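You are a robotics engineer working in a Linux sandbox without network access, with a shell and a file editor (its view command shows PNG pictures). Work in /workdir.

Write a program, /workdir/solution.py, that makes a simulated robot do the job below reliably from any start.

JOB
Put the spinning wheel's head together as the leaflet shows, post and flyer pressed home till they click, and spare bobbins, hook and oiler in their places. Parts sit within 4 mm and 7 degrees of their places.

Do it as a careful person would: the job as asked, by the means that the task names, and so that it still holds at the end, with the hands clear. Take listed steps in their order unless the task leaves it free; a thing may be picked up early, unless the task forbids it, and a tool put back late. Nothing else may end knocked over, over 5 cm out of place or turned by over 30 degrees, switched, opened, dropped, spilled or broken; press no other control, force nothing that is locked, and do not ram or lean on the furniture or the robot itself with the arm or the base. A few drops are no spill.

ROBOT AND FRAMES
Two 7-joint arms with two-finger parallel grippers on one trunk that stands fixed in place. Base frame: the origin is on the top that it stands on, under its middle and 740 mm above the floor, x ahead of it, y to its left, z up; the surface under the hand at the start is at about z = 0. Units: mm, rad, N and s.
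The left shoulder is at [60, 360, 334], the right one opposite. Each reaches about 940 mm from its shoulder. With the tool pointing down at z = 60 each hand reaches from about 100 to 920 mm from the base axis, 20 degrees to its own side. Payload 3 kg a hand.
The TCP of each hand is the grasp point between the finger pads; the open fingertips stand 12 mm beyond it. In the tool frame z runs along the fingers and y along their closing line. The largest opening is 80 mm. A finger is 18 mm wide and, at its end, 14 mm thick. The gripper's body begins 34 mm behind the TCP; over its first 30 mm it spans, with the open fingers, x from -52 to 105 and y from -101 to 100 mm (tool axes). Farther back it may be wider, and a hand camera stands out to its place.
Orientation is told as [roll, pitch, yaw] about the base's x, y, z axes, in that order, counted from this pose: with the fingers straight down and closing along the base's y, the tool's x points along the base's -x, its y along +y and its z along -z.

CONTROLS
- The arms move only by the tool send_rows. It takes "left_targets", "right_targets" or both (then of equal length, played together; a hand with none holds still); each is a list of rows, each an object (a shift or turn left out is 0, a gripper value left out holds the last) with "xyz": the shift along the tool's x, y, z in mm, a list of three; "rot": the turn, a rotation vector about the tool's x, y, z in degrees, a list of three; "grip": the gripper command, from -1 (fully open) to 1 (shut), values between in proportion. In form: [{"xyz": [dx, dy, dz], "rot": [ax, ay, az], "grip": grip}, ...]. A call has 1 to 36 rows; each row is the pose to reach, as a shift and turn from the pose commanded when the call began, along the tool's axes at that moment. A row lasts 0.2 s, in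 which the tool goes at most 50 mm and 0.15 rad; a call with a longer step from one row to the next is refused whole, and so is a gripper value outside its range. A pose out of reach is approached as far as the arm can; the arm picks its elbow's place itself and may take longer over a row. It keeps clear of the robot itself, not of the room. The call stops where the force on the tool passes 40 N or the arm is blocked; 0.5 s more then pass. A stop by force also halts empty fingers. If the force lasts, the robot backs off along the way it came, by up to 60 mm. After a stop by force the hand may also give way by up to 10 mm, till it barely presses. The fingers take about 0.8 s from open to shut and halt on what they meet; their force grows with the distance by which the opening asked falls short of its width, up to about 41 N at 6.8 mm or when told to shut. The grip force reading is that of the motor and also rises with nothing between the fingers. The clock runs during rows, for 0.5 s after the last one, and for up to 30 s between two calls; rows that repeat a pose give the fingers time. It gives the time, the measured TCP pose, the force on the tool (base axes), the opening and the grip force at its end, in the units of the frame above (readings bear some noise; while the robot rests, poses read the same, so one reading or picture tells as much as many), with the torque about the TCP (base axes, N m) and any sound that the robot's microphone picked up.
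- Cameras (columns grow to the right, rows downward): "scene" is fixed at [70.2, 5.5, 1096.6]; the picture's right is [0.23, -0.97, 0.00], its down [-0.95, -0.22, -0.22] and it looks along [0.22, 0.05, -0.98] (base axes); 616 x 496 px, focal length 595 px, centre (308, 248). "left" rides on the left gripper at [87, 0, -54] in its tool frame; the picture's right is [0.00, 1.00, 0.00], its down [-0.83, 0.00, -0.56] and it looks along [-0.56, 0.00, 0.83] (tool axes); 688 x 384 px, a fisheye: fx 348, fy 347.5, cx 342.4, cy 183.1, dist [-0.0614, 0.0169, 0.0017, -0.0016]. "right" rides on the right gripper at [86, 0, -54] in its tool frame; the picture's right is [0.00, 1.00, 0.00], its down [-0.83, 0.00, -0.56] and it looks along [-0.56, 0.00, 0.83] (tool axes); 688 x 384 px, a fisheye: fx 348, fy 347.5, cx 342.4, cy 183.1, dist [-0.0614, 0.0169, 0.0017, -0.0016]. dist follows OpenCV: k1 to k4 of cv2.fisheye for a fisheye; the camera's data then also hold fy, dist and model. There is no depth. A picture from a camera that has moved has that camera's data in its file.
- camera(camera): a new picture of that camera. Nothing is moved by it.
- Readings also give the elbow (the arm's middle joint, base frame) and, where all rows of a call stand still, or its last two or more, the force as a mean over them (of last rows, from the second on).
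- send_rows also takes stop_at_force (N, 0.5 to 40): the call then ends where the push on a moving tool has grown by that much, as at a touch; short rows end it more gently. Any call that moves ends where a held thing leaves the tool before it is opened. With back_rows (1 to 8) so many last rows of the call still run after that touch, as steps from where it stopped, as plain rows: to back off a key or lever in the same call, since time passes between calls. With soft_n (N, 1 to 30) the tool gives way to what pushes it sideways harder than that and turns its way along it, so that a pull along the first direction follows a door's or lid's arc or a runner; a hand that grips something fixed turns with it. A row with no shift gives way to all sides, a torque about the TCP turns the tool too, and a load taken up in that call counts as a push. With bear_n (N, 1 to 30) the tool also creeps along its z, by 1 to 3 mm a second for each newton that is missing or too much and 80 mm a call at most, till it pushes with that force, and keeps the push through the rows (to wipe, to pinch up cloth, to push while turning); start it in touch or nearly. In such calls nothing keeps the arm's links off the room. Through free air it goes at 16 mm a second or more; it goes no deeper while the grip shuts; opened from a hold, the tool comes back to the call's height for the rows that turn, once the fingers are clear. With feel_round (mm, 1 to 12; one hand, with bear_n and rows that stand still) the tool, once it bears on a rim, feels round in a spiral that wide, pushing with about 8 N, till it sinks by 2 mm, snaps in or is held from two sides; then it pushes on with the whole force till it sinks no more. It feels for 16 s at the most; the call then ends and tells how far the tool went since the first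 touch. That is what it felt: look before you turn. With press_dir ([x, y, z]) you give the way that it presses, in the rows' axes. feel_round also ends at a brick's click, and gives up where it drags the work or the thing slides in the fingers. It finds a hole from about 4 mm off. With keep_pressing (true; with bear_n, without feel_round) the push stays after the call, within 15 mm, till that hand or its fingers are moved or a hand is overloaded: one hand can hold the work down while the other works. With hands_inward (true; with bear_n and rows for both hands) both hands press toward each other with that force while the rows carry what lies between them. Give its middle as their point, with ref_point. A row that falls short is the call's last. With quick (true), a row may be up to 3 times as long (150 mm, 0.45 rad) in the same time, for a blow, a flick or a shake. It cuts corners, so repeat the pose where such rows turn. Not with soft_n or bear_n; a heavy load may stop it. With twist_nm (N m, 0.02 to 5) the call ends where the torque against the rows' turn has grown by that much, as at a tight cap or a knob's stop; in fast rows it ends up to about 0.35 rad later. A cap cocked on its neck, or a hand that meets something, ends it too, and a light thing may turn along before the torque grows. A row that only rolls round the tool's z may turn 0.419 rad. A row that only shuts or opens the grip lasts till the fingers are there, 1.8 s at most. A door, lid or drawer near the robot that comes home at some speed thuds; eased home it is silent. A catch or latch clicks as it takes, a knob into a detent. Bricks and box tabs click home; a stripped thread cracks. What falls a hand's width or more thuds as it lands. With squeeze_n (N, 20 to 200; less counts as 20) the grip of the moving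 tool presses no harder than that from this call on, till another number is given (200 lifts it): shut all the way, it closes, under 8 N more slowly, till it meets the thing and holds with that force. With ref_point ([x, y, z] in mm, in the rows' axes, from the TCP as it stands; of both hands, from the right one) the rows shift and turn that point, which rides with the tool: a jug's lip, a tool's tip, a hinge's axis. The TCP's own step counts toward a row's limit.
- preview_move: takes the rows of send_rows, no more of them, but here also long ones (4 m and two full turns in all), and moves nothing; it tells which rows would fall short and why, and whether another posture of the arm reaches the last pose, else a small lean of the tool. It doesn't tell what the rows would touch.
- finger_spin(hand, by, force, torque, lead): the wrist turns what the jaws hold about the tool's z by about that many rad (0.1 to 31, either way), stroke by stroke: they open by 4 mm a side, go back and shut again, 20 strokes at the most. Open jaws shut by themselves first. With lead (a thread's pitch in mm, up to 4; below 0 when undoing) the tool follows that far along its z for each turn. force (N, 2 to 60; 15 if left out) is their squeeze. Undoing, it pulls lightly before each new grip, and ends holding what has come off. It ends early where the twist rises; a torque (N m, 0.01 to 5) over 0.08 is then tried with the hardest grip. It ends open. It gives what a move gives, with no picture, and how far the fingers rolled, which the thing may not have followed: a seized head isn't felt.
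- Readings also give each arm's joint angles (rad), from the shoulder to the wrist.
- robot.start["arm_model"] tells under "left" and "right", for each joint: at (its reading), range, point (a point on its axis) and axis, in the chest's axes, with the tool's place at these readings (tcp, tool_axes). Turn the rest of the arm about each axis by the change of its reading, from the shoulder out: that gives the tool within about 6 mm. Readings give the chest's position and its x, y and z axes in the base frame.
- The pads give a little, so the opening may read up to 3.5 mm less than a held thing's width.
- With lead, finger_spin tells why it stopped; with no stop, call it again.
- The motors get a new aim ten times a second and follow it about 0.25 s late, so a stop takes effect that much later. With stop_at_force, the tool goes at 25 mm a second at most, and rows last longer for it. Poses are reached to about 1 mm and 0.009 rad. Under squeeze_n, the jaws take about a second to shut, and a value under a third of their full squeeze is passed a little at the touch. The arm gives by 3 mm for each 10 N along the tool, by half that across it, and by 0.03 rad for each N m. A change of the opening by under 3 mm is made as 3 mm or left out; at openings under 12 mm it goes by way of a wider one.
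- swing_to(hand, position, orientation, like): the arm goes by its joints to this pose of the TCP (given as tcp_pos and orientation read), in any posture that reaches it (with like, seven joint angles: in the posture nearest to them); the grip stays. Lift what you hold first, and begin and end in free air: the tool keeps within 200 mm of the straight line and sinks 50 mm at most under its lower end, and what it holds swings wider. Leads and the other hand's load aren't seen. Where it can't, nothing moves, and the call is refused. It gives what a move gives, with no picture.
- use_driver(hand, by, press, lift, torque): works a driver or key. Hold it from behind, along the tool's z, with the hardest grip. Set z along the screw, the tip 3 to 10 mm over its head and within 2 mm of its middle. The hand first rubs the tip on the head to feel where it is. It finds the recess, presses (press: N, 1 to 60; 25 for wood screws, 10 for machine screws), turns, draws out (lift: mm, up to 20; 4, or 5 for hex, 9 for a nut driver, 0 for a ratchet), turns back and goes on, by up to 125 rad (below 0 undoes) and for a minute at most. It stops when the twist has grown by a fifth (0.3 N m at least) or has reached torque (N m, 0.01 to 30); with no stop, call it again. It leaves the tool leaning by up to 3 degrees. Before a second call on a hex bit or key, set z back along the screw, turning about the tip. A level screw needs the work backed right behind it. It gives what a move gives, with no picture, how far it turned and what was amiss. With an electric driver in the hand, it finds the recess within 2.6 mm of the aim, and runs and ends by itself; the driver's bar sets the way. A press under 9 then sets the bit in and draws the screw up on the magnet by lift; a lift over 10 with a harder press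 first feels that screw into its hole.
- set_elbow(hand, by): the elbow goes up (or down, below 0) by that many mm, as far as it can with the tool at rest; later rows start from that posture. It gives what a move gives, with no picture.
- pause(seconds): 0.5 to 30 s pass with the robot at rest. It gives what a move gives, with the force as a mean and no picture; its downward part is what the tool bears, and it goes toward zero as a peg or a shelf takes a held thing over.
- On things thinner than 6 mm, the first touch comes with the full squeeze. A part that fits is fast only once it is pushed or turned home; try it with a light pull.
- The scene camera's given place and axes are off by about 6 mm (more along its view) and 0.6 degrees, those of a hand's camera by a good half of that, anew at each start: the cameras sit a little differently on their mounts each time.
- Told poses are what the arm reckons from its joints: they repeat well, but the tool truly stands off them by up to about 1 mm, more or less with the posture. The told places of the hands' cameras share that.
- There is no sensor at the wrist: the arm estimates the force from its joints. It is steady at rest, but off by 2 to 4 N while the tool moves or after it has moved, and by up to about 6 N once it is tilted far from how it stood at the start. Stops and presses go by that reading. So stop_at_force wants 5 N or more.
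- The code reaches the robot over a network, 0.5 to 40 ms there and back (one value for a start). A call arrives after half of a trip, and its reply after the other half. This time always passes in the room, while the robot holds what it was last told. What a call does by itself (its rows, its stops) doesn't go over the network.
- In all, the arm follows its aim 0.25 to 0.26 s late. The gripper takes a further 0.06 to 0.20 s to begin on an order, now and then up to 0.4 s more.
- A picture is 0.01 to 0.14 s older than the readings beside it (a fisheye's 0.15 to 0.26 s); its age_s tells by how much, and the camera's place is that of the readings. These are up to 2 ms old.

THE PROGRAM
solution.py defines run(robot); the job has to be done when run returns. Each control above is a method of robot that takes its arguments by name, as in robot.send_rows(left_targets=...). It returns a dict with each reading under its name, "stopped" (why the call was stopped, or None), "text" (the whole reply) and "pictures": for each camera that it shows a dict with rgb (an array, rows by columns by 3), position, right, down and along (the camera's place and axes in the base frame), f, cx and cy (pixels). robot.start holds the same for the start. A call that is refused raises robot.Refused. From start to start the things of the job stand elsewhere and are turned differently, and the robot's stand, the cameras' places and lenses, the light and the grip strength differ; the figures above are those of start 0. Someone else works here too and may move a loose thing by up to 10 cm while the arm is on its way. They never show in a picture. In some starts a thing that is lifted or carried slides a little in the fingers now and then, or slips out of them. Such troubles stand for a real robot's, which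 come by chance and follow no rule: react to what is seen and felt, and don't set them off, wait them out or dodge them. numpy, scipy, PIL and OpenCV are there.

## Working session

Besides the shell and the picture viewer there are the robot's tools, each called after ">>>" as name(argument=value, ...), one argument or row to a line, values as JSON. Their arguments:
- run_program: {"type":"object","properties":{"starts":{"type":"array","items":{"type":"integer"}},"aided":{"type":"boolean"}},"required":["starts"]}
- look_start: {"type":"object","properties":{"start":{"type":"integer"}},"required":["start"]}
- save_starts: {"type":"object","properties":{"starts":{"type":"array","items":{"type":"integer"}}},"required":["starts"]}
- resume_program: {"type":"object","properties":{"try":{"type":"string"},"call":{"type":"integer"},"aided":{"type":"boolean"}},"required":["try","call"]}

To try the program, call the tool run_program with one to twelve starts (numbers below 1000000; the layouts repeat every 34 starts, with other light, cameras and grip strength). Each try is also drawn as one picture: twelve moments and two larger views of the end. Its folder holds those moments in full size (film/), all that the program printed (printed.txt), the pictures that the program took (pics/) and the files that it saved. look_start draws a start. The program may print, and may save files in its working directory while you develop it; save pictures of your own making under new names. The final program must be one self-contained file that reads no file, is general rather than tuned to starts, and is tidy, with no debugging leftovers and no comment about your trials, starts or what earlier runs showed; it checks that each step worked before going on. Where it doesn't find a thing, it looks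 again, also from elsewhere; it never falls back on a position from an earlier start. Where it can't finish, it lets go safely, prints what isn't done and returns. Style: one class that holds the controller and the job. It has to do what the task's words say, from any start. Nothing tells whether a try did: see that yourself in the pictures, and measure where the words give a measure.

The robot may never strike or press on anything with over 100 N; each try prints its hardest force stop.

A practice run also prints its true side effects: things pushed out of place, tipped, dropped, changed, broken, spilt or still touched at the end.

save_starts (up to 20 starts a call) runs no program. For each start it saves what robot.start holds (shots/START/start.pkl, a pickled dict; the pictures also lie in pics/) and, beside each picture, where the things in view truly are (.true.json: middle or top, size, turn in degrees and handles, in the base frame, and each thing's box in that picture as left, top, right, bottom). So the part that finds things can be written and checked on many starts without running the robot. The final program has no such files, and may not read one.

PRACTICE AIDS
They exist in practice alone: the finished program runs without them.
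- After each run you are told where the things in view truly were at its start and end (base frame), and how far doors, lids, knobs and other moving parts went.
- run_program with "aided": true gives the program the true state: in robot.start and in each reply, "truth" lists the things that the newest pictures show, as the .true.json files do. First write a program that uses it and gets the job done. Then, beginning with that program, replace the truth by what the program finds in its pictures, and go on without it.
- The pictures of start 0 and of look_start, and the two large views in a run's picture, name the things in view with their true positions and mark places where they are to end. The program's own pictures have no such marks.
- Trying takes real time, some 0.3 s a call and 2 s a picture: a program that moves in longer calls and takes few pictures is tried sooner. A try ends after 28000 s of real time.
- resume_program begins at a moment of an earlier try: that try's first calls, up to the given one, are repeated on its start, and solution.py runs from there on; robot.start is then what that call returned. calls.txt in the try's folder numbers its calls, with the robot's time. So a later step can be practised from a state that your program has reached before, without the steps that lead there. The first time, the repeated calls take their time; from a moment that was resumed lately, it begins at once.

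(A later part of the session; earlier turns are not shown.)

View /workdir/my/v.png

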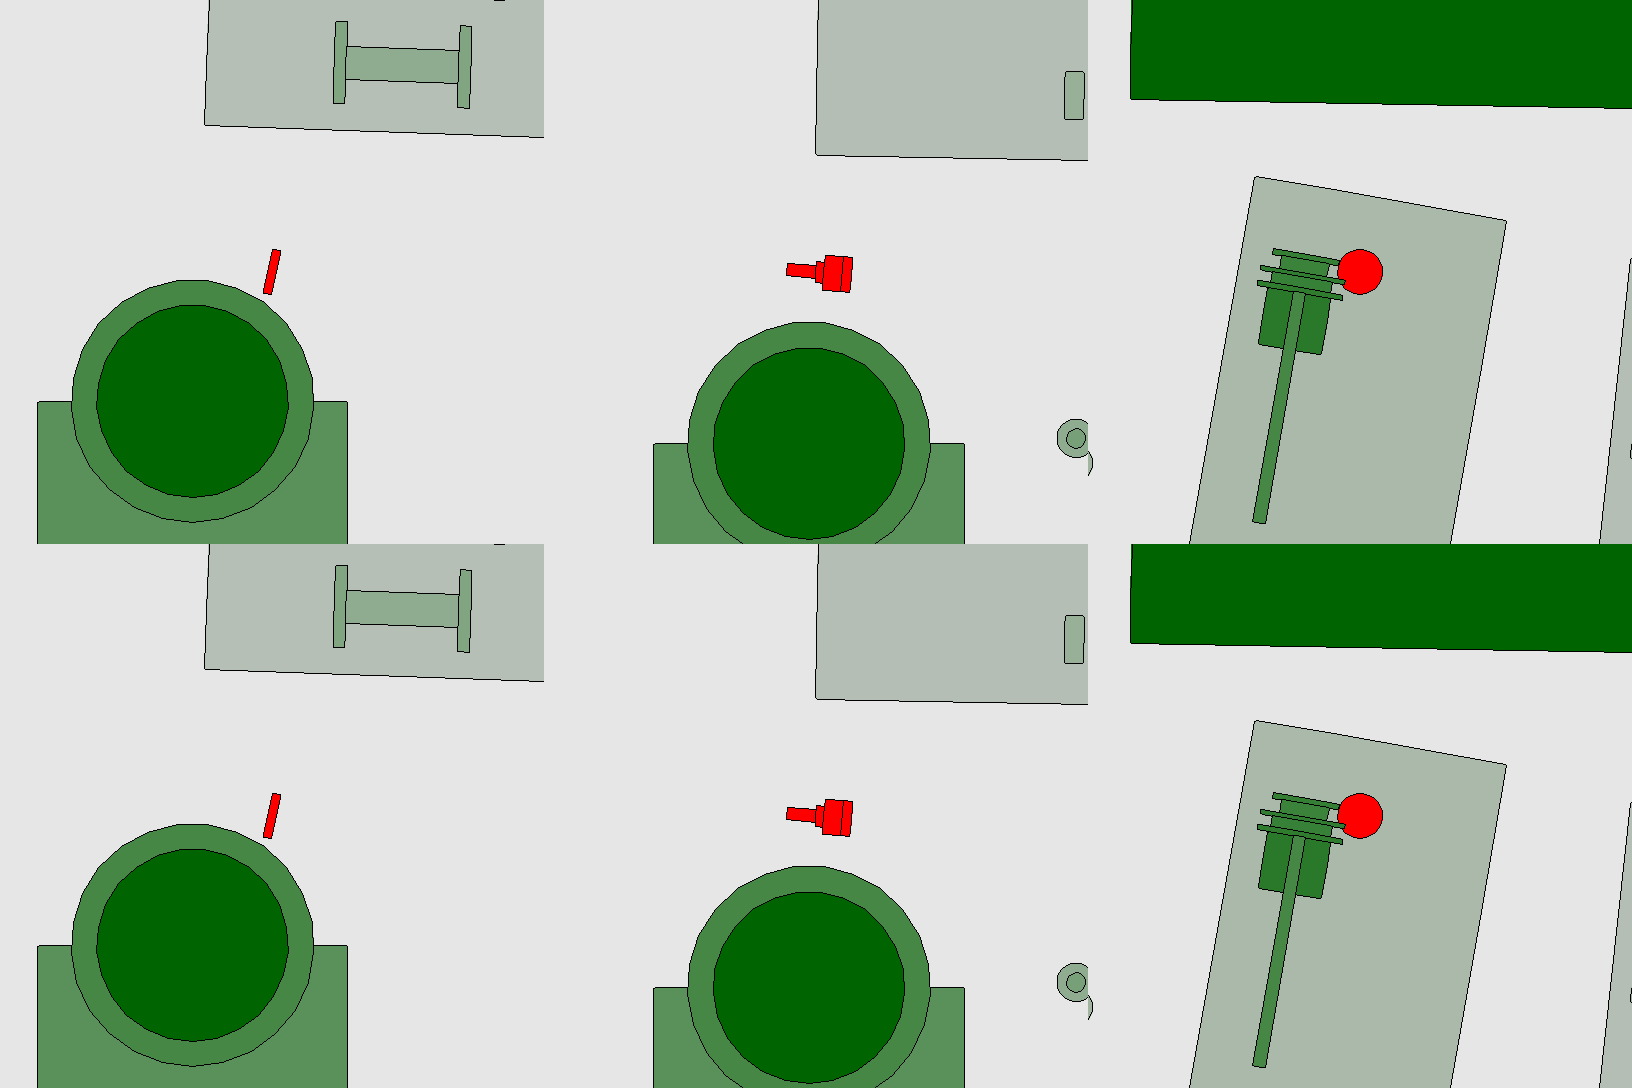

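```bash
cd /workdir; for d in runs/035_* runs/034_*; do echo $d; grep -E "^real|SCORE" $d/printed.txt | cut -c1-220; tail -1 $d/calls.txt | cut -c1-80; done
```

```text
runs/035_start231
SCORE ['spin (-2.9 1.3 -2.0)', 'wash (0.6 1.1 -2.0)', 'empt (-0.5 0.5 -3.0)', 'flye (-1.7 0.7 -3.0)'] base moved 7 t 1069
real 2239 cpu 371 {'swing_to': (196, 777), 'camera': (102, 201), 'send_rows': (189, 630)}
484 1068.8 s camera
runs/035_start235
SCORE ['spin (-1.6 0.3 -2.0)', 'wash (0.9 -0.4 -2.0)', 'empt (0.9 0.2 -3.0)', 'flye (-0.6 0.1 -3.0)'] base moved 7 t 938
real 2048 cpu 332 {'swing_to': (258, 771), 'camera': (86, 154), 'send_rows': (182, 547)}
470 938.0 s camera
runs/035_start237
SCORE ['spin (-2.2 0.5 -2.0)', 'wash (0.1 0.1 -2.0)', 'empt (-0.3 0.1 -3.0)', 'flye (-1.0 -0.6 -3.0)'] base moved 6 t 883
real 1720 cpu 212 {'swing_to': (180, 598), 'camera': (84, 144), 'send_rows': (197, 580)}
458 883.1 s camera
runs/035_start239
SCORE ['spin (-140.7 -102.9 -100.0)', 'wash (-165.0 -108.8 -101.0)', 'empt (-307.9 -110.2 -80.0)', 'flye (-285.0 -202.9 -88.0)', 'knob (475.8 123.3 -140.0)', 'inne (228.9 -220.0 0.0)', 'oute (148.9 -220.0 0.0)', 'red  (-
real 3538 cpu 944 {'swing_to': (343, 1974), 'camera': (201, 331), 'send_rows': (21, 46)}
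563 1851.3 s camera
runs/035_start240
SCORE ['spin (-1.0 1.0 -2.0)', 'wash (0.5 0.9 -2.0)', 'empt (0.6 0.3 -3.0)', 'flye (0.1 0.6 -3.0)'] base moved 6 t 808
real 1652 cpu 211 {'swing_to': (147, 554), 'camera': (83, 144), 'send_rows': (176, 536)}
404 808.1 s camera
runs/035_start249
SCORE ['spin (-1.4 -0.6 -2.0)', 'washer unseen', 'empt (0.2 -0.2 -3.0)', 'flye (-0.2 -0.5 -3.0)', 'inne (86.0 39.7 -49.0) tilt 102', 'oute (6.0 39.7 -49.0) tilt 102', 'red  (-371.6 -245.5 -9.5)', 'gree (-420.0 -313.6 -9.
real 1313 cpu 198 {'swing_to': (132, 470), 'camera': (66, 116), 'send_rows': (114, 346)}
310 649.9 s camera
runs/034_start208
418 898.6 s swing_to
runs/034_start210
495 936.2 s swing_to
runs/034_start212
423 776.1 s swing_to
runs/034_start224
386 706.7 s swing_to
runs/034_start228
450 886.5 s swing_to
runs/034_start235
502 1038.3 s swing_to
```

>>> run_program(
  starts=[261,267,272,275,278,281,284,287,290,296],
  aided=true,
)

```text
start 261: the program ran to its end; ended at 1284 s after 548 calls; force stops 0; side effects: none; picture: runs/036_start261/film.png
truly, at the start (base frame, mm): spinning head base middle [308.0, -71.0, 15.0], turned 170.0 degrees; whorl spindle middle [224.0, 280.0, 47.0], turned -8.0 degrees; leather washer middle [238.0, -258.0, 25.0], turned 174.0 degrees; empty bobbin middle [229.0, -355.0, 46.0], turned 174.0 degrees; tension knob middle [285.0, 95.0, 20.0], turned 76.0 degrees; blue threading hook middle [288.0, 361.0, 61.0], turned -85.0 degrees; yellow oiler middle [505.0, 127.0, 40.0], turned 5.0 degrees; steel bobbin pin middle [374.0, 218.0, 65.0], turned -85.0 degrees; red wool bobbin middle [290.0, -420.0, 63.0], turned -96.0 degrees; steel bobbin pin middle [369.0, 293.0, 65.0], turned -85.0 degrees; green wool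 bobbin middle [365.0, -428.0, 63.0], turned -96.0 degrees; bearing post middle [393.0, 114.0, 18.0], turned 6.0 degrees; wooden flyer middle [327.0, -316.0, 38.0], turned 81.0 degrees; spinning head leaflet middle [605.0, -151.0, 133.0], turned -91.0 degrees; bobbin board middle [295.0, -350.0, 18.0], turned -96.0 degrees; spindle parts board middle [291.0, 286.0, 25.0], turned -85.0 degrees
truly, at the end (base frame, mm): spinning head base middle [280.0, -68.0, 15.0], turned 150.0 degrees; whorl spindle middle [317.0, -43.0, 124.0], turned 61.0 degrees; leather washer middle [334.0, -52.0, 124.0], turned 2.0 degrees; empty bobbin middle [295.0, -30.0, 123.0], turned 59.0 degrees; tension knob middle [352.0, -63.0, 160.0], turned 107.0 degrees; blue threading hook middle [310.0, -137.0, 61.0], turned -132.0 degrees; yellow oiler middle [357.0, -164.0, 46.0], turned -56.0 degrees; steel bobbin pin middle [50.0, -18.0, 4.0], turned -179.0 degrees; red wool bobbin middle [237.0, -95.0, 73.0], turned 60.0 degrees; steel bobbin pin middle [236.0, -94.0, 65.0], turned -178.0 degrees; green wool bobbin middle [365.0, -428.0, 63.0], turned -96.0 degrees; bearing post middle [352.0, -63.0, 82.0], turned 150.0 degrees; wooden flyer middle [274.0, -18.0, 123.0], turned -43.0 degrees; spinning head leaflet middle [608.0, -151.0, 133.0], turned -91.0 degrees; bobbin board middle [295.0, -350.0, 18.0], turned -96.0 degrees
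280 Setback with the spindle: the spindle slipped out of the fingers.
514 Setback with the empty bobbin: the empty bobbin slipped out of the fingers.
721 Setback with the knob: the knob slipped out of the fingers.
817 Setback with the knob: the knob has shifted in the fingers.
994 Setback with the outer pin: the outer pin slipped out of the fingers.
1066 Setback with the outer pin: no hand can take the outer pin.
1066 Setback with the outer pin: no hand can take the outer pin.
1066 Setback with the outer pin: no hand can take the outer pin.
1066 Setback with the outer pin: no hand can take the outer pin.
1066 Setback with the outer pin: no hand can take the outer pin.
1066 Setback with the outer pin: dev: given up.
1066 Setback with the outer pin: dev: given up.
1066 Setback with the outer pin: dev: given up.
1066 Setback with the outer pin: dev: given up.
FAILED outer pin
1196 Setback with the hook: the hook slipped out of the fingers.
1278 Not done: outer pin, green bobbin.
SCORE ['spin (-2.5 -0.2 -2.0)', 'wash (0.7 -0.9 -2.0)', 'empt (0.5 -0.4 -3.0)', 'flye (-1.8 -0.3 -3.0)', 'oute (-79.9 -0.5 0.0)', 'gree (-358.6 224.3 -9.5)'] base moved 28 t 1284
real 3406 cpu 566 {'swing_to': (197, 807), 'camera': (110, 217), 'send_rows': (241, 694)} 331444 kB

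start 267: the program ran to its end; ended at 1305 s after 448 calls; force stops 0; side effects: none; picture: runs/036_start267/film.png
truly, at the start (base frame, mm): spinning head base middle [217.0, -48.0, 15.0], turned 51.0 degrees; whorl spindle middle [264.0, 244.0, 47.0], turned -12.0 degrees; leather washer middle [250.0, -306.0, 25.0], turned -165.0 degrees; empty bobbin middle [276.0, -400.0, 46.0], turned -165.0 degrees; tension knob middle [377.0, 435.0, 20.0], turned 52.0 degrees; blue threading hook middle [334.0, 320.0, 61.0], turned -90.0 degrees; yellow oiler middle [166.0, 242.0, 40.0], turned -174.0 degrees; steel bobbin pin middle [409.0, 170.0, 65.0], turned -90.0 degrees; red wool bobbin middle [356.0, -438.0, 63.0], turned -75.0 degrees; steel bobbin pin middle [409.0, 245.0, 65.0], turned -90.0 degrees; green wool bobbin middle [429.0, -419.0, 63.0], turned -75.0 degrees; bearing post middle [522.0, 205.0, 18.0], turned -67.0 degrees; wooden flyer middle [353.0, -328.0, 38.0], turned 104.0 degrees; bobbin board middle [336.0, -371.0, 18.0], turned -75.0 degrees; spinning head leaflet middle [613.0, -134.0, 133.0], turned -89.0 degrees; red chime candle middle [359.0, -610.0, 51.0], turned -90.0 degrees
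truly, at the end (base frame, mm): spinning head base middle [258.0, -49.0, 15.0], turned 72.0 degrees; whorl spindle middle [291.0, -77.0, 125.0], turned 162.0 degrees; leather washer middle [286.0, -93.0, 124.0], turned 162.0 degrees; empty bobbin middle [325.0, -306.0, 57.0], turned -21.0 degrees; tension knob middle [532.0, 85.0, 11.0], turned 112.0 degrees; blue threading hook middle [334.0, 320.0, 61.0], turned -90.0 degrees; yellow oiler middle [166.0, 242.0, 40.0], turned -174.0 degrees; steel bobbin pin middle [409.0, 170.0, 65.0], turned -90.0 degrees; red wool bobbin middle [356.0, -437.0, 63.0], turned -75.0 degrees; steel bobbin pin middle [223.0, -11.0, 65.0], turned -123.0 degrees; green wool bobbin middle [428.0, -418.0, 63.0], turned -75.0 degrees; bearing post middle [278.0, -118.0, 82.0], turned 72.0 degrees; wooden flyer middle [353.0, -328.0, 40.0], turned 105.0 degrees; spinning head leaflet middle [613.0, -134.0, 133.0], turned -89.0 degrees; bobbin board middle [336.0, -370.0, 18.0], turned -75.0 degrees; spindle parts board middle [332.0, 245.0, 25.0], turned -90.0 degrees
275 Setback with the spindle: the spindle slipped out of the fingers.
451 Setback with the washer: the washer slipped out of the fingers.
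554 Setback with the empty bobbin: the empty bobbin slipped out of the fingers.
727 Setback with the empty bobbin: the empty bobbin is not to be found.
727 Setback with the empty bobbin: dev: given up.
727 Setback with the empty bobbin: dev: given up.
727 Setback with the empty bobbin: dev: given up.
727 Setback with the empty bobbin: dev: given up.
727 Setback with the empty bobbin: dev: given up.
727 Setback with the empty bobbin: dev: given up.
727 Setback with the empty bobbin: dev: given up.
727 Setback with the empty bobbin: dev: given up.
FAILED empty bobbin
777 Setback with the knob: the knob slipped out of the fingers.
985 Setback with the knob: the knob slipped out of the fingers.
1232 Setback with the knob: the knob is not to be found.
1232 Setback with the knob: dev: given up.
1232 Setback with the knob: dev: given up.
1232 Setback with the knob: dev: given up.
1232 Setback with the knob: dev: given up.
1232 Setback with the knob: dev: given up.
1232 Setback with the knob: dev: given up.
1232 Setback with the knob: dev: given up.
FAILED knob
real 3513 cpu 700 {'swing_to': (206, 889), 'camera': (122, 232), 'send_rows': (120, 355)} 658344 kB
TIME UP outer pin

start 272: the program ran to its end; ended at 1274 s after 479 calls; force stops 0; side effects: sh pin1 is still touched; picture: runs/036_start272/film.png
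truly, at the start (base frame, mm): spinning head base middle [284.0, 15.0, 15.0], turned -171.0 degrees; whorl spindle middle [248.0, 305.0, 47.0], turned -10.0 degrees; empty bobbin middle [250.0, -279.0, 46.0], turned -177.0 degrees; tension knob middle [107.0, 211.0, 20.0], turned 160.0 degrees; blue threading hook middle [315.0, 383.0, 61.0], turned -88.0 degrees; yellow oiler middle [429.0, 174.0, 40.0], turned -45.0 degrees; steel bobbin pin middle [396.0, 236.0, 65.0], turned -88.0 degrees; red wool bobbin middle [320.0, -333.0, 63.0], turned -87.0 degrees; steel bobbin pin middle [393.0, 311.0, 65.0], turned -88.0 degrees; green wool bobbin middle [395.0, -330.0, 63.0], turned -87.0 degrees; bearing post middle [304.0, 533.0, 18.0], turned 176.0 degrees; wooden flyer middle [340.0, -225.0, 38.0], turned 90.0 degrees; spinning head leaflet middle [618.0, 8.0, 133.0], turned -89.0 degrees; spindle parts board middle [316.0, 308.0, 25.0], turned -88.0 degrees
truly, at the end (base frame, mm): spinning head base middle [317.0, 17.0, 15.0], turned 168.0 degrees; whorl spindle middle [344.0, 52.0, 124.0], turned -97.0 degrees; empty bobbin middle [320.0, 58.0, 123.0], turned -2.0 degrees; tension knob middle [384.0, 44.0, 160.0], turned -146.0 degrees; blue threading hook middle [338.0, 408.0, 61.0], turned -92.0 degrees; yellow oiler middle [429.0, 174.0, 40.0], turned -45.0 degrees; steel bobbin pin middle [232.0, 80.0, 34.0], turned 177.0 degrees; red wool bobbin middle [321.0, -333.0, 63.0], turned -87.0 degrees; steel bobbin pin middle [283.0, -21.0, 116.0], turned -14.0 degrees; green wool bobbin middle [395.0, -330.0, 63.0], turned -87.0 degrees; bearing post middle [384.0, 44.0, 82.0], turned -12.0 degrees; wooden flyer middle [295.0, 63.0, 123.0], turned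 -16.0 degrees; bobbin board middle [315.0, -263.0, 18.0], turned -87.0 degrees; spinning head leaflet middle [618.0, 8.0, 133.0], turned -89.0 degrees; red chime candle middle [359.0, -690.0, 51.0], turned -90.0 degrees; brass candle cup middle [279.0, -690.0, 28.0], turned -90.0 degrees
195 Setback with the post: the post slipped out of the fingers.
401 Setback with the washer: the washer slipped out of the fingers.
509 Setback with the washer: the washer had moved.
696 Setback with the flyer: the flyer slipped out of the fingers.
976 Setback with the inner pin: the inner pin slipped out of the fingers.
1143 Setback with the inner pin: no hand can take the inner pin.
1225 Setback with the inner pin: the inner pin had moved.
real 3500 cpu 674 {'swing_to': (207, 827), 'camera': (99, 201), 'send_rows': (173, 559)} 374824 kB
TIME UP inner pin

start 275: the program ran to its end; ended at 1340 s after 566 calls; force stops 1, the hardest at 40 N; side effects: sh hook is still touched; picture: runs/036_start275/film.png
truly, at the start (base frame, mm): spinning head base middle [333.0, -14.0, 15.0], turned -94.0 degrees; whorl spindle middle [264.0, 294.0, 47.0], turned -12.0 degrees; empty bobbin middle [270.0, -312.0, 46.0], turned 170.0 degrees; tension knob middle [440.0, 166.0, 20.0], turned -15.0 degrees; blue threading hook middle [334.0, 370.0, 61.0], turned -90.0 degrees; yellow oiler middle [539.0, 392.0, 40.0], turned 45.0 degrees; steel bobbin pin middle [409.0, 220.0, 65.0], turned -90.0 degrees; red wool bobbin middle [326.0, -381.0, 63.0], turned -100.0 degrees; steel bobbin pin middle [409.0, 295.0, 65.0], turned -90.0 degrees; green wool bobbin middle [400.0, -394.0, 63.0], turned -100.0 degrees; bearing post middle [119.0, -12.0, 18.0], turned 92.0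 degrees; wooden flyer middle [370.0, -280.0, 38.0], turned 77.0 degrees; spinning head leaflet middle [608.0, -53.0, 133.0], turned -98.0 degrees; bobbin board middle [336.0, -311.0, 18.0], turned -100.0 degrees; spindle parts board middle [331.0, 295.0, 25.0], turned -90.0 degrees
truly, at the end (base frame, mm): spinning head base middle [331.0, -20.0, 15.0], turned -92.0 degrees; whorl spindle middle [292.0, -1.0, 124.0], turned 3.0 degrees; empty bobbin middle [291.0, -26.0, 123.0], turned 103.0 degrees; tension knob middle [294.0, 42.0, 160.0], turned -57.0 degrees; blue threading hook middle [382.0, 37.0, 114.0], turned -169.0 degrees; yellow oiler middle [382.0, 92.0, 46.0], turned 12.0 degrees; steel bobbin pin middle [372.0, -126.0, 65.0], turned 100.0 degrees; red wool bobbin middle [376.0, -47.0, 73.0], turned 132.0 degrees; steel bobbin pin middle [376.0, -47.0, 65.0], turned -17.0 degrees; green wool bobbin middle [372.0, -126.0, 73.0], turned -73.0 degrees; bearing post middle [294.0, 42.0, 82.0], turned 87.0 degrees; wooden flyer middle [290.0, -51.0, 123.0], turned 55.0 degrees; spinning head leaflet middle [608.0, -53.0, 133.0], turned -98.0 degrees; spindle parts board middle [331.0, 295.0, 25.0], turned -90.0 degrees; bobbin board middle [337.0, -311.0, 18.0], turned -100.0 degrees
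303 Setback with the spindle: the spindle slipped out of the fingers.
504 Setback with the empty bobbin: the fingers met something beside the empty bobbin.
531 Setback with the empty bobbin: the empty bobbin slipped out of the fingers.
737 Setback with the flyer: the flyer had moved.
844 Setback with the knob: the knob slipped out of the fingers.
990 Setback with the outer pin: the outer pin slipped out of the fingers.
1133 Setback with the green bobbin: the green bobbin slipped out of the fingers.
1294 Setback with the hook: the hook slipped out of the fingers.
real 3502 cpu 575 {'swing_to': (202, 801), 'camera': (121, 232), 'send_rows': (243, 720)} 370988 kB
TIME UP hook

start 278: the program ran to its end; ended at 1370 s after 435 calls; force stops 0; side effects: none; picture: runs/036_start278/film.png
truly, at the start (base frame, mm): spinning head base middle [309.0, 448.0, 15.0], turned 109.0 degrees; whorl spindle middle [264.0, 744.0, 47.0], turned -12.0 degrees; leather washer middle [291.0, 213.0, 25.0], turned 165.0 degrees; empty bobbin middle [267.0, 119.0, 46.0], turned 165.0 degrees; tension knob middle [124.0, 640.0, 20.0], turned 154.0 degrees; blue threading hook middle [334.0, 820.0, 61.0], turned -90.0 degrees; yellow oiler middle [174.0, 819.0, 40.0], turned -156.0 degrees; steel bobbin pin middle [409.0, 670.0, 65.0], turned -90.0 degrees; red wool bobbin middle [317.0, 45.0, 63.0], turned -105.0 degrees; steel bobbin pin middle [409.0, 745.0, 65.0], turned -90.0 degrees; green wool bobbin middle [389.0, 25.0, 63.0], turned -105.0 degrees; bearing post middle [298.0, 943.0, 18.0], turned -154.0 degrees; wooden flyer middle [369.0, 142.0, 38.0], turned 72.0 degrees; bobbin board middle [333.0, 113.0, 18.0], turned -105.0 degrees; red chime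 candle middle [359.0, -110.0, 51.0], turned -90.0 degrees; red chime candle middle [359.0, -170.0, 51.0], turned -90.0 degrees
truly, at the end (base frame, mm): spinning head base middle [307.0, 455.0, 15.0], turned 110.0 degrees; whorl spindle middle [350.0, 452.0, 125.0], turned -160.0 degrees; leather washer middle [287.0, 192.0, 23.0], turned 76.0 degrees; empty bobbin middle [267.0, 119.0, 46.0], turned 164.0 degrees; tension knob middle [124.0, 640.0, 20.0], turned 154.0 degrees; blue threading hook middle [334.0, 820.0, 61.0], turned -90.0 degrees; yellow oiler middle [174.0, 819.0, 40.0], turned -156.0 degrees; steel bobbin pin middle [409.0, 670.0, 65.0], turned -90.0 degrees; red wool bobbin middle [317.0, 45.0, 63.0], turned -106.0 degrees; steel bobbin pin middle [409.0, 745.0, 65.0], turned -90.0 degrees; green wool bobbin middle [389.0, 25.0, 63.0], turned -106.0 degrees; bearing post middle [365.0, 412.0, 82.0], turned -70.0 degrees; wooden flyer middle [547.0, 65.0, 8.0], turned -16.0 degrees; spinning head leaflet middle [602.0, 486.0, 133.0], turned -88.0 degrees; brass vane wheel middle [374.0, -770.0, 65.0], turned -90.0 degrees; chime parts board middle [336.0, -715.0, 46.0], turned -90.0 degrees
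203 Setback with the post: the post slipped out of the fingers.
425 Setback with the washer: the washer slipped out of the fingers.
870 Setback with the washer: the washer had moved.
1244 Setback with the washer: the washer had moved.
real 3500 cpu 701 {'swing_to': (224, 1061), 'camera': (139, 260), 'send_rows': (72, 208)} 847380 kB
TIME UP washer

start 281: the program ran to its end; ended at 1278 s after 385 calls; force stops 0; side effects: sh washer is still touched; picture: runs/036_start281/film.png
truly, at the start (base frame, mm): spinning head base middle [302.0, -226.0, 15.0], turned -2.0 degrees; whorl spindle middle [210.0, 121.0, 47.0], turned 24.0 degrees; leather washer middle [275.0, -394.0, 25.0], turned -178.0 degrees; empty bobbin middle [279.0, -492.0, 46.0], turned -178.0 degrees; tension knob middle [155.0, -86.0, 20.0], turned -18.0 degrees; blue threading hook middle [221.0, 224.0, 61.0], turned -54.0 degrees; yellow oiler middle [473.0, 87.0, 40.0], turned 156.0 degrees; steel bobbin pin middle [371.0, 148.0, 65.0], turned -54.0 degrees; red wool bobbin middle [349.0, -547.0, 63.0], turned -88.0 degrees; steel bobbin pin middle [326.0, 208.0, 65.0], turned -54.0 degrees; green wool bobbin middle [424.0, -544.0, 63.0], turned -88.0 degrees; bearing post middle [537.0, 142.0, 76.0], turned -64.0 degrees; wooden flyer middle [371.0, -439.0, 38.0], turned 89.0 degrees; spinning head leaflet middle [628.0, -123.0, 133.0], turned -90.0 degrees; bobbin board middle [344.0, -477.0, 18.0], turned -88.0 degrees; red chime candle middle [359.0, -710.0, 51.0], turned -90.0 degrees
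truly, at the end (base frame, mm): spinning head base middle [332.0, -196.0, 15.0], turned -23.0 degrees; whorl spindle middle [301.0, -226.0, 126.0], turned 66.0 degrees; leather washer middle [407.0, -274.0, 124.0], turned -112.0 degrees; empty bobbin middle [280.0, -492.0, 46.0], turned -178.0 degrees; tension knob middle [155.0, -86.0, 20.0], turned -18.0 degrees; blue threading hook middle [221.0, 224.0, 61.0], turned -54.0 degrees; yellow oiler middle [473.0, 87.0, 40.0], turned 156.0 degrees; steel bobbin pin middle [371.0, 148.0, 65.0], turned -54.0 degrees; red wool bobbin middle [349.0, -547.0, 63.0], turned -88.0 degrees; steel bobbin pin middle [326.0, 208.0, 65.0], turned -54.0 degrees; green wool bobbin middle [424.0, -544.0, 63.0], turned -88.0 degrees; bearing post middle [262.0, -210.0, 82.0], turned 157.0 degrees; wooden flyer middle [371.0, -439.0, 38.0], turned 89.0 degrees; bobbin board middle [345.0, -477.0, 18.0], turned -88.0 degrees; spinning head leaflet middle [628.0, -123.0, 133.0], turned -90.0 degrees; spindle parts board middle [264.0, 162.0, 25.0], turned -54.0 degrees
433 Setback with the spindle: the spindle did not stay in its place.
904 Setback with the spindle: there is no way to bring the spindle to its place.
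994 Setback with the spindle: the fingers met something beside the spindle.
1108 Setback with the spindle: the fingers met something beside the spindle.
real 3504 cpu 741 {'swing_to': (204, 901), 'camera': (90, 178), 'send_rows': (91, 316)} 512172 kB
TIME UP washer

start 284: the program ran to its end; ended at 1285 s after 539 calls; force stops 0; side effects: none; picture: runs/036_start284/film.png
truly, at the start (base frame, mm): spinning head base middle [276.0, 253.0, 15.0], turned -80.0 degrees; whorl spindle middle [264.0, 544.0, 47.0], turned -12.0 degrees; leather washer middle [188.0, 37.0, 25.0], turned -175.0 degrees; empty bobbin middle [199.0, -60.0, 46.0], turned -175.0 degrees; tension knob middle [204.0, 506.0, 20.0], turned -176.0 degrees; blue threading hook middle [334.0, 620.0, 61.0], turned -90.0 degrees; yellow oiler middle [116.0, 639.0, 40.0], turned 63.0 degrees; steel bobbin pin middle [409.0, 470.0, 65.0], turned -90.0 degrees; red wool bobbin middle [272.0, -111.0, 63.0], turned -85.0 degrees; steel bobbin pin middle [409.0, 545.0, 65.0], turned -90.0 degrees; green wool bobbin middle [347.0, -104.0, 63.0], turned -85.0 degrees; bearing post middle [195.0, 709.0, 18.0], turned 14.0 degrees; wooden flyer middle [287.0, -2.0, 38.0], turned 92.0 degrees; spinning head leaflet middle [589.0, 224.0, 133.0], turned -85.0 degrees; spindle parts board middle [331.0, 545.0, 25.0], turned -90.0 degrees; bobbin board middle [263.0, -41.0, 18.0], turned -85.0 degrees
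truly, at the end (base frame, mm): spinning head base middle [277.0, 247.0, 15.0], turned -80.0 degrees; whorl spindle middle [235.0, 258.0, 124.0], turned -170.0 degrees; leather washer middle [231.0, 278.0, 124.0], turned -173.0 degrees; empty bobbin middle [239.0, 233.0, 123.0], turned -172.0 degrees; tension knob middle [227.0, 299.0, 160.0], turned 102.0 degrees; blue threading hook middle [311.0, 314.0, 61.0], turned -125.0 degrees; yellow oiler middle [301.0, 368.0, 46.0], turned -39.0 degrees; steel bobbin pin middle [340.0, 152.0, 65.0], turned -125.0 degrees; red wool bobbin middle [272.0, -111.0, 63.0], turned -85.0 degrees; steel bobbin pin middle [307.0, 280.0, 34.0], turned -138.0 degrees; green wool bobbin middle [340.0, 152.0, 73.0], turned -95.0 degrees; bearing post middle [227.0, 299.0, 82.0], turned -79.0 degrees; wooden flyer middle [244.0, 209.0, 123.0], turned 149.0 degrees; spinning head leaflet middle [589.0, 224.0, 133.0], turned -85.0 degrees; brass vane wheel middle [374.0, -970.0, 65.0], turned -90.0 degrees; steel bell bracket middle [259.0, -850.0, 39.0], turned -90.0 degrees
183 Setback with the post: the post slipped out of the fingers.
443 Setback with the washer: the washer slipped out of the fingers.
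587 Setback with the flyer: the flyer slipped out of the fingers.
900 Setback with the inner pin: the inner pin slipped out of the fingers.
928 Setback with the inner pin: no hand can take the inner pin.
928 Setback with the inner pin: no hand can take the inner pin.
928 Setback with the inner pin: no hand can take the inner pin.
928 Setback with the inner pin: no hand can take the inner pin.
928 Setback with the inner pin: no hand can take the inner pin.
928 Setback with the inner pin: dev: given up.
928 Setback with the inner pin: dev: given up.
928 Setback with the inner pin: dev: given up.
928 Setback with the inner pin: dev: given up.
FAILED inner pin
1046 Setback with the oiler: the oiler slipped out of the fingers.
1152 Setback with the oiler: the fingers met something beside the oiler.
1176 Setback with the oiler: the fingers met something beside the oiler.
1200 Setback with the oiler: the fingers met something beside the oiler.
1280 Not done: inner pin, red bobbin.
SCORE ['spin (-1.1 0.5 -2.0)', 'wash (1.0 0.1 -2.0)', 'empt (1.7 0.1 -3.0)', 'flye (-0.3 0.9 -3.0)', 'inne (-52.3 -9.7 -31.0)', 'red  (326.7 -112.1 -9.5)'] base moved 5 t 1285
real 3501 cpu 628 {'swing_to': (205, 854), 'camera': (118, 232), 'send_rows': (216, 606)} 399236 kB

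start 287: the program ran to its end; ended at 1345 s after 411 calls; force stops 0; side effects: sh bobbin on the floor; picture: runs/036_start287/film.png
truly, at the start (base frame, mm): spinning head base middle [296.0, 109.0, 15.0], turned -178.0 degrees; whorl spindle middle [248.0, 465.0, 47.0], turned -2.0 degrees; leather washer middle [141.0, -95.0, 25.0], turned -157.0 degrees; empty bobbin middle [181.0, -184.0, 46.0], turned -157.0 degrees; tension knob middle [388.0, 307.0, 20.0], turned -32.0 degrees; blue threading hook middle [303.0, 552.0, 61.0], turned -80.0 degrees; yellow oiler middle [509.0, 406.0, 40.0], turned 106.0 degrees; steel bobbin pin middle [404.0, 418.0, 65.0], turned -80.0 degrees; red wool bobbin middle [266.0, -210.0, 63.0], turned -67.0 degrees; steel bobbin pin middle [391.0, 492.0, 65.0], turned -80.0 degrees; green wool bobbin middle [335.0, -180.0, 63.0], turned -67.0 degrees; bearing post middle [196.0, 261.0, 18.0], turned 55.0 degrees; wooden flyer middle [246.0, -101.0, 38.0], turned 110.0 degrees; spinning head leaflet middle [573.0, 124.0, 133.0], turned -88.0 degrees; spindle parts board middle [314.0, 478.0, 25.0], turned -80.0 degrees; bobbin board middle [236.0, -146.0, 18.0], turned -67.0 degrees
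truly, at the end (base frame, mm): spinning head base middle [277.0, 93.0, 15.0], turned -157.0 degrees; whorl spindle middle [277.0, 137.0, 125.0], turned 113.0 degrees; leather washer middle [294.0, 144.0, 124.0], turned 113.0 degrees; tension knob middle [381.0, 256.0, 20.0], turned 23.0 degrees; blue threading hook middle [303.0, 552.0, 61.0], turned -80.0 degrees; yellow oiler middle [509.0, 406.0, 40.0], turned 106.0 degrees; steel bobbin pin middle [403.0, 418.0, 65.0], turned -80.0 degrees; red wool bobbin middle [266.0, -209.0, 63.0], turned -67.0 degrees; steel bobbin pin middle [390.0, 492.0, 65.0], turned -80.0 degrees; green wool bobbin middle [335.0, -180.0, 63.0], turned -67.0 degrees; bearing post middle [316.0, 153.0, 82.0], turned -157.0 degrees; wooden flyer middle [246.0, -101.0, 38.0], turned 111.0 degrees; spinning head leaflet middle [573.0, 124.0, 133.0], turned -88.0 degrees; spindle parts board middle [314.0, 478.0, 25.0], turned -80.0 degrees; red chime candle middle [359.0, -410.0, 51.0], turned -90.0 degrees; brass candle cup middle [279.0, -410.0, 28.0], turned -90.0 degrees
456 Setback with the spindle: the spindle slipped out of the fingers.
644 Setback with the spindle: no hand can take the spindle.
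869 Setback with the spindle: the spindle had moved.
916 Setback with the spindle: the spindle has shifted in the fingers.
1092 Setback with the empty bobbin: the empty bobbin slipped out of the fingers.
1258 Setback with the empty bobbin: the empty bobbin is not to be found.
1258 Setback with the empty bobbin: dev: given up.
1258 Setback with the empty bobbin: dev: given up.
1258 Setback with the empty bobbin: dev: given up.
1258 Setback with the empty bobbin: dev: given up.
1258 Setback with the empty bobbin: dev: given up.
1258 Setback with the empty bobbin: dev: given up.
1258 Setback with the empty bobbin: dev: given up.
1258 Setback with the empty bobbin: dev: given up.
FAILED empty bobbin
1314 Setback with the knob: the knob had moved.
1314 Setback with the knob: no hand can take the knob.
1314 Setback with the knob: no hand can take the knob.
1314 Setback with the knob: no hand can take the knob.
1314 Setback with the knob: no hand can take the knob.
1314 Setback with the knob: no hand can take the knob.
1314 Setback with the knob: dev: given up.
1314 Setback with the knob: dev: given up.
1314 Setback with the knob: dev: given up.
1314 Setback with the knob: dev: given up.
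FAILED knob
real 3553 cpu 746 {'swing_to': (196, 909), 'camera': (104, 204), 'send_rows': (111, 412)} 446240 kB
TIME UP inner pin

start 290: the program ran to its end; ended at 1375 s after 579 calls; force stops 0; side effects: none; picture: runs/036_start290/film.png
truly, at the start (base frame, mm): spinning head base middle [296.0, 240.0, 15.0], turned -77.0 degrees; whorl spindle middle [247.0, 535.0, 47.0], turned -14.0 degrees; leather washer middle [198.0, 11.0, 25.0], turned 168.0 degrees; empty bobbin middle [179.0, -85.0, 46.0], turned 168.0 degrees; blue threading hook middle [320.0, 609.0, 61.0], turned -92.0 degrees; yellow oiler middle [434.0, 709.0, 40.0], turned 23.0 degrees; steel bobbin pin middle [390.0, 457.0, 65.0], turned -92.0 degrees; red wool bobbin middle [234.0, -155.0, 63.0], turned -102.0 degrees; steel bobbin pin middle [392.0, 532.0, 65.0], turned -92.0 degrees; green wool bobbin middle [307.0, -171.0, 63.0], turned -102.0 degrees; bearing post middle [528.0, 563.0, 18.0], turned 97.0 degrees; wooden flyer middle [281.0, -56.0, 38.0], turned 76.0 degrees; spinning head leaflet middle [587.0, 204.0, 133.0], turned -91.0 degrees; spindle parts board middle [315.0, 534.0, 25.0], turned -92.0 degrees; bobbin board middle [246.0, -86.0, 18.0], turned -102.0 degrees; red chime candle middle [359.0, -310.0, 51.0], turned -90.0 degrees
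truly, at the end (base frame, mm): spinning head base middle [297.0, 229.0, 15.0], turned -76.0 degrees; whorl spindle middle [254.0, 238.0, 124.0], turned -167.0 degrees; empty bobbin middle [259.0, 214.0, 123.0], turned -176.0 degrees; tension knob middle [244.0, 278.0, 160.0], turned -50.0 degrees; blue threading hook middle [320.0, 609.0, 61.0], turned -92.0 degrees; yellow oiler middle [434.0, 709.0, 40.0], turned 23.0 degrees; steel bobbin pin middle [366.0, 138.0, 65.0], turned -151.0 degrees; red wool bobbin middle [128.0, -251.0, 26.0], turned 63.0 degrees; steel bobbin pin middle [347.0, 216.0, 65.0], turned -119.0 degrees; green wool bobbin middle [307.0, -171.0, 63.0], turned -102.0 degrees; bearing post middle [244.0, 278.0, 82.0], turned -77.0 degrees; wooden flyer middle [265.0, 189.0, 123.0], turned 102.0 degrees; brass candle cup middle [279.0, -310.0, 28.0], turned -90.0 degrees; bobbin board middle [246.0, -86.0, 18.0], turned -102.0 degrees; brass candle cup middle [279.0, -370.0, 28.0], turned -90.0 degrees; red chime candle middle [359.0, -310.0, 51.0], turned -90.0 degrees
206 Setback with the post: the post slipped out of the fingers.
539 Setback with the washer: the washer had moved.
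558 Setback with the washer: the washer slipped out of the fingers.
717 Setback with the flyer: the flyer slipped out of the fingers.
839 Setback with the flyer: the flyer slipped out of the fingers.
1040 Setback with the inner pin: the inner pin slipped out of the fingers.
1164 Setback with the red bobbin: the red bobbin slipped out of the fingers.
real 3523 cpu 588 {'swing_to': (202, 781), 'camera': (113, 212), 'send_rows': (264, 775)} 352416 kB
TIME UP red bobbin

start 296: the program ran to its end; ended at 1344 s after 534 calls; force stops 0; side effects: none; picture: runs/036_start296/film.png
truly, at the start (base frame, mm): spinning head base middle [247.0, -37.0, 15.0], turned -175.0 degrees; whorl spindle middle [283.0, 221.0, 47.0], turned -14.0 degrees; leather washer middle [304.0, -188.0, 25.0], turned 162.0 degrees; empty bobbin middle [274.0, -281.0, 46.0], turned 162.0 degrees; tension knob middle [347.0, 423.0, 20.0], turned 6.0 degrees; blue threading hook middle [355.0, 296.0, 61.0], turned -91.0 degrees; yellow oiler middle [193.0, 304.0, 40.0], turned 41.0 degrees; steel bobbin pin middle [426.0, 144.0, 65.0], turned -91.0 degrees; red wool bobbin middle [320.0, -357.0, 63.0], turned -109.0 degrees; steel bobbin pin middle [428.0, 219.0, 65.0], turned -91.0 degrees; green wool bobbin middle [392.0, -381.0, 63.0], turned -109.0 degrees; bearing post middle [90.0, 179.0, 18.0], turned -39.0 degrees; wooden flyer middle [378.0, -264.0, 38.0], turned 68.0 degrees; spinning head leaflet middle [626.0, -67.0, 133.0], turned -89.0 degrees; bobbin board middle [340.0, -290.0, 18.0], turned -109.0 degrees; spindle parts board middle [351.0, 221.0, 25.0], turned -91.0 degrees
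truly, at the end (base frame, mm): spinning head base middle [281.0, -37.0, 15.0], turned 164.0 degrees; whorl spindle middle [310.0, -3.0, 124.0], turned -101.0 degrees; leather washer middle [330.0, -9.0, 124.0], turned 71.0 degrees; empty bobbin middle [284.0, 4.0, 123.0], turned -105.0 degrees; tension knob middle [349.0, -15.0, 160.0], turned 146.0 degrees; yellow oiler middle [193.0, 304.0, 40.0], turned 41.0 degrees; steel bobbin pin middle [168.0, -52.0, 65.0], turned -136.0 degrees; red wool bobbin middle [299.0, -300.0, 65.0], turned -71.0 degrees; steel bobbin pin middle [244.0, -74.0, 65.0], turned -98.0 degrees; green wool bobbin middle [391.0, -381.0, 63.0], turned -109.0 degrees; bearing post middle [350.0, -15.0, 82.0], turned -16.0 degrees; wooden flyer middle [262.0, 11.0, 123.0], turned 55.0 degrees; bobbin board middle [340.0, -290.0, 18.0], turned -109.0 degrees; red chime candle middle [359.0, -610.0, 51.0], turned -90.0 degrees; brass candle cup middle [279.0, -610.0, 28.0], turned -90.0 degrees; red chime candle middle [359.0, -790.0, 51.0], turned -90.0 degrees
247 Setback with the post: the post slipped out of the fingers.
463 Setback with the washer: the washer slipped out of the fingers.
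668 Setback with the flyer: the flyer slipped out of the fingers.
946 Setback with the knob: the knob has shifted in the fingers.
1025 Setback with the inner pin: the inner pin slipped out of the fingers.
1240 Setback with the red bobbin: the red bobbin slipped out of the fingers.
real 3500 cpu 622 {'swing_to': (194, 797), 'camera': (106, 199), 'send_rows': (234, 703)} 345940 kB
TIME UP red bobbin
```

```bash
cd /workdir/runs; sort -k2 -n ../my/mon.txt | tail -2; F='refit|  fit |in_place|SEE_TO| PUT|took|let go|given up|DETOUR|LAY_ASIDE|enter|aim '; grep -v -E "$F" 036_start267/log.txt | cut -c1-150 | awk '$1>520' | head -90
```

```text
  528 #211 v50   TAKE empty bobbin left hold 2 False (0.0 0.0 -8.0) (-1.0 0.0 -0.3) 20.6 0.0
  552 #222 v51    DROP empty bobbin (338.6 -322.2 225.0)
  554 #224 v51   >>> Setback with the empty bobbin: the empty bobbin slipped out of the fingers.
  554 #224 v51   SHED left
  563 #228 v51   LOCATE empty bobbin
  565 #230 v52    find empty bobbin 1 0.13 raised (362.7 -255.6 47.8) err(37.7 50.4 -9.2) tilt 72 0.13 12s
  588 #236 v53    find empty bobbin 2  14s
  606 #238 v54    find empty bobbin 3  19s
  629 #240 v55    reach failed 0 sweep
  629 #240 v55    state 2
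  635 #245 v57    reach failed 0 sweep
  635 #245 v57    state 3
  641 #250 v60    find empty bobbin 9 0.13 raised (263.7 144.7 44.0) err(-61.3 450.7 -13.0) tilt 72 0.13 30s
  673 #252 v61    find empty bobbin 1 0.15 raised (263.5 146.8 40.3) err(-61.5 452.8 -16.7) tilt 72 0.12 7s
  685 #254 v62    find empty bobbin 2  11s
  699 #256 v63    reach failed 0 sweep
  699 #256 v63    state 4
  727 #272 v69    find empty bobbin 18  41s
  727 #272 v69   >>> Setback with the empty bobbin: the empty bobbin is not to be found.
  727 #272 v69  state 5
  727 #272 v69   TAKE knob left hold 3 False (0.0 0.0 17.0) (-0.5 0.0 -0.9) 22 0.0
  774 #283 v70    DROP knob (280.8 -122.1 275.1)
  777 #285 v70   >>> Setback with the knob: the knob slipped out of the fingers.
  777 #285 v70   SHED left
  782 #289 v70   LOCATE knob
  785 #291 v71    find knob 1 0.15 raised (434.5 140.5 30.3) err(-225.5 -200.4 19.3) tilt 90 0.15 0.15 0.12 7s
  804 #296 v72    find knob 2 0.17 raised (325.8 -302.8 38.3) err(-332.2 -643.7 29.3) tilt 90 0.15 0.16 0.13 10s
  818 #298 v73    find knob 3 0.13 raised (432.6 165.6 29.3) err(-226.4 -177.2 18.3) tilt 90 0.14 0.16 15s
  840 #301 v74    find knob 1 0.12 raised (437.0 233.5 30.8) err(-221.1 -109.5 19.8) tilt 90  4s
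  852 #304 v75    find knob 2 0.14 raised (387.7 285.7 29.8) err(-268.3 -54.8 18.8) tilt 90 0.16 0.16 8s
  872 #310 v76    find knob 1 0.17 raised (278.3 -109.8 159.9) err(-379.6 -450.8 150.9) tilt 90  1s
  885 #315 v77    find knob 2 0.17 raised (286.1 -97.4 161.8) err(-372.0 -438.4 152.8) tilt 90  2s
  919 #334 v85    find knob 15 0.39  (657.4 340.8 11.0) err(1.3 0.4 0.0) tilt 90 0.28 0.27 0.25 26s
  951 #337 v86    find knob 1 0.30  (666.4 350.5 18.0) err(8.4 9.5 9.0) tilt 90 0.35 0.33 0.23 3s
  960 #340 v87    find knob 2 0.44  (657.1 340.8 11.0) err(0.9 0.4 0.0) tilt 90 0.23 0.23 0.21 4s
  960 #340 v87   TAKE knob left hold 12 False (-4.0 0.0 13.0) (1.0 0.0 0.0) 22 0.0
  985 #352 v88       ! stopped (left hand): the held thing left the tool; the commanded pose is no [[-0.133, 0.152, 0.436, 2.264, 0.749, 0.457, -1.007
  985 #352 v88   >>> Setback with the knob: the knob slipped out of the fingers.
  985 #352 v88   SHED left
  990 #356 v88   LOCATE knob
  993 #358 v89    find knob 1 0.12 raised (439.3 314.9 30.6) err(-94.7 229.4 19.6) tilt 90  7s
 1004 #360 v90    find knob 2 0.14 raised (438.3 139.1 37.6) err(-93.7 54.1 28.6) tilt 90 0.13 0.13 9s
 1024 #365 v91    find knob 3 0.17 raised (336.6 335.7 35.5) err(-195.4 250.7 26.5) tilt 90 0.17 0.12 11s
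 1046 #370 v92    find knob 1 0.15 raised (390.9 362.1 30.1) err(-141.1 275.1 19.2) tilt 90 0.14 0.12 4s
 1054 #372 v93    find knob 2 0.15 raised (432.7 299.3 28.2) err(-99.4 216.3 17.2) tilt 90 0.15 0.14 5s
 1064 #375 v94    find knob 1 0.14 raised (435.0 148.6 30.3) err(-99.0 63.3 19.3) tilt 90  4s
 1072 #377 v95    find knob 2 0.14 raised (433.8 147.5 32.5) err(-100.2 62.4 21.6) tilt 90 0.14 7s
 1109 #392 v103    find knob 15 0.23 raised (326.1 -304.9 38.6) err(-205.9 -389.9 29.6) tilt 90 0.22 0.17 0.15 25s
 1143 #396 v104    find knob 1 0.16 raised (369.7 -267.6 44.1) err(-162.3 -352.6 31.1) tilt 90  4s
 1151 #398 v105    find knob 2 0.17 raised (323.7 -308.4 41.0) err(-208.3 -393.4 32.0) tilt 90 0.21 0.17 0.14 6s
 1162 #401 v106    find knob 1 0.19 raised (403.3 -238.5 31.5) err(-128.2 -325.4 20.5) tilt 90  3s
 1170 #403 v107    find knob 2 0.18 raised (396.7 -240.0 29.9) err(-134.9 -326.9 19.0) tilt 90 0.15 0.13 6s
 1188 #409 v108    find knob 3 0.14 raised (396.8 -239.9 29.6) err(-134.7 -326.9 18.7) tilt 90  10s
 1232 #425 v116    find knob 28 0.14 raised (323.6 -307.9 40.1) err(-208.3 -392.9 31.1) tilt 90 0.14 0.14 39s
 1232 #425 v116   >>> Setback with the knob: the knob is not to be found.
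 1232 #425 v116  state 6
 1232 #425 v116   TAKE inner pin left hold 1 False (0.0 0.0 48.0) (-0.3 0.0 -1.0) 8 0.0
 1280 #437 v118       ! stopped in row 4 (left hand): the force on the tool changed by as much as w []  F (0.8 -2.8 -3.2) (-1.2 2.0 -0.4)
 1280 #438 v118    OBSERVE
 1292 #444 v120       ! stopped in row 6 (left hand): the force on the tool changed by as much as w []  F (1.3 -2.7 -1.3) (0.4 0.4 0.2)
 1294 #447 v121   TAKE outer pin right hold 0 False (0.0 0.0 48.0) (0.0 0.0 -1.0) 8 0.0sort: cannot read: ../my/mon.txt: No such file or directory
```

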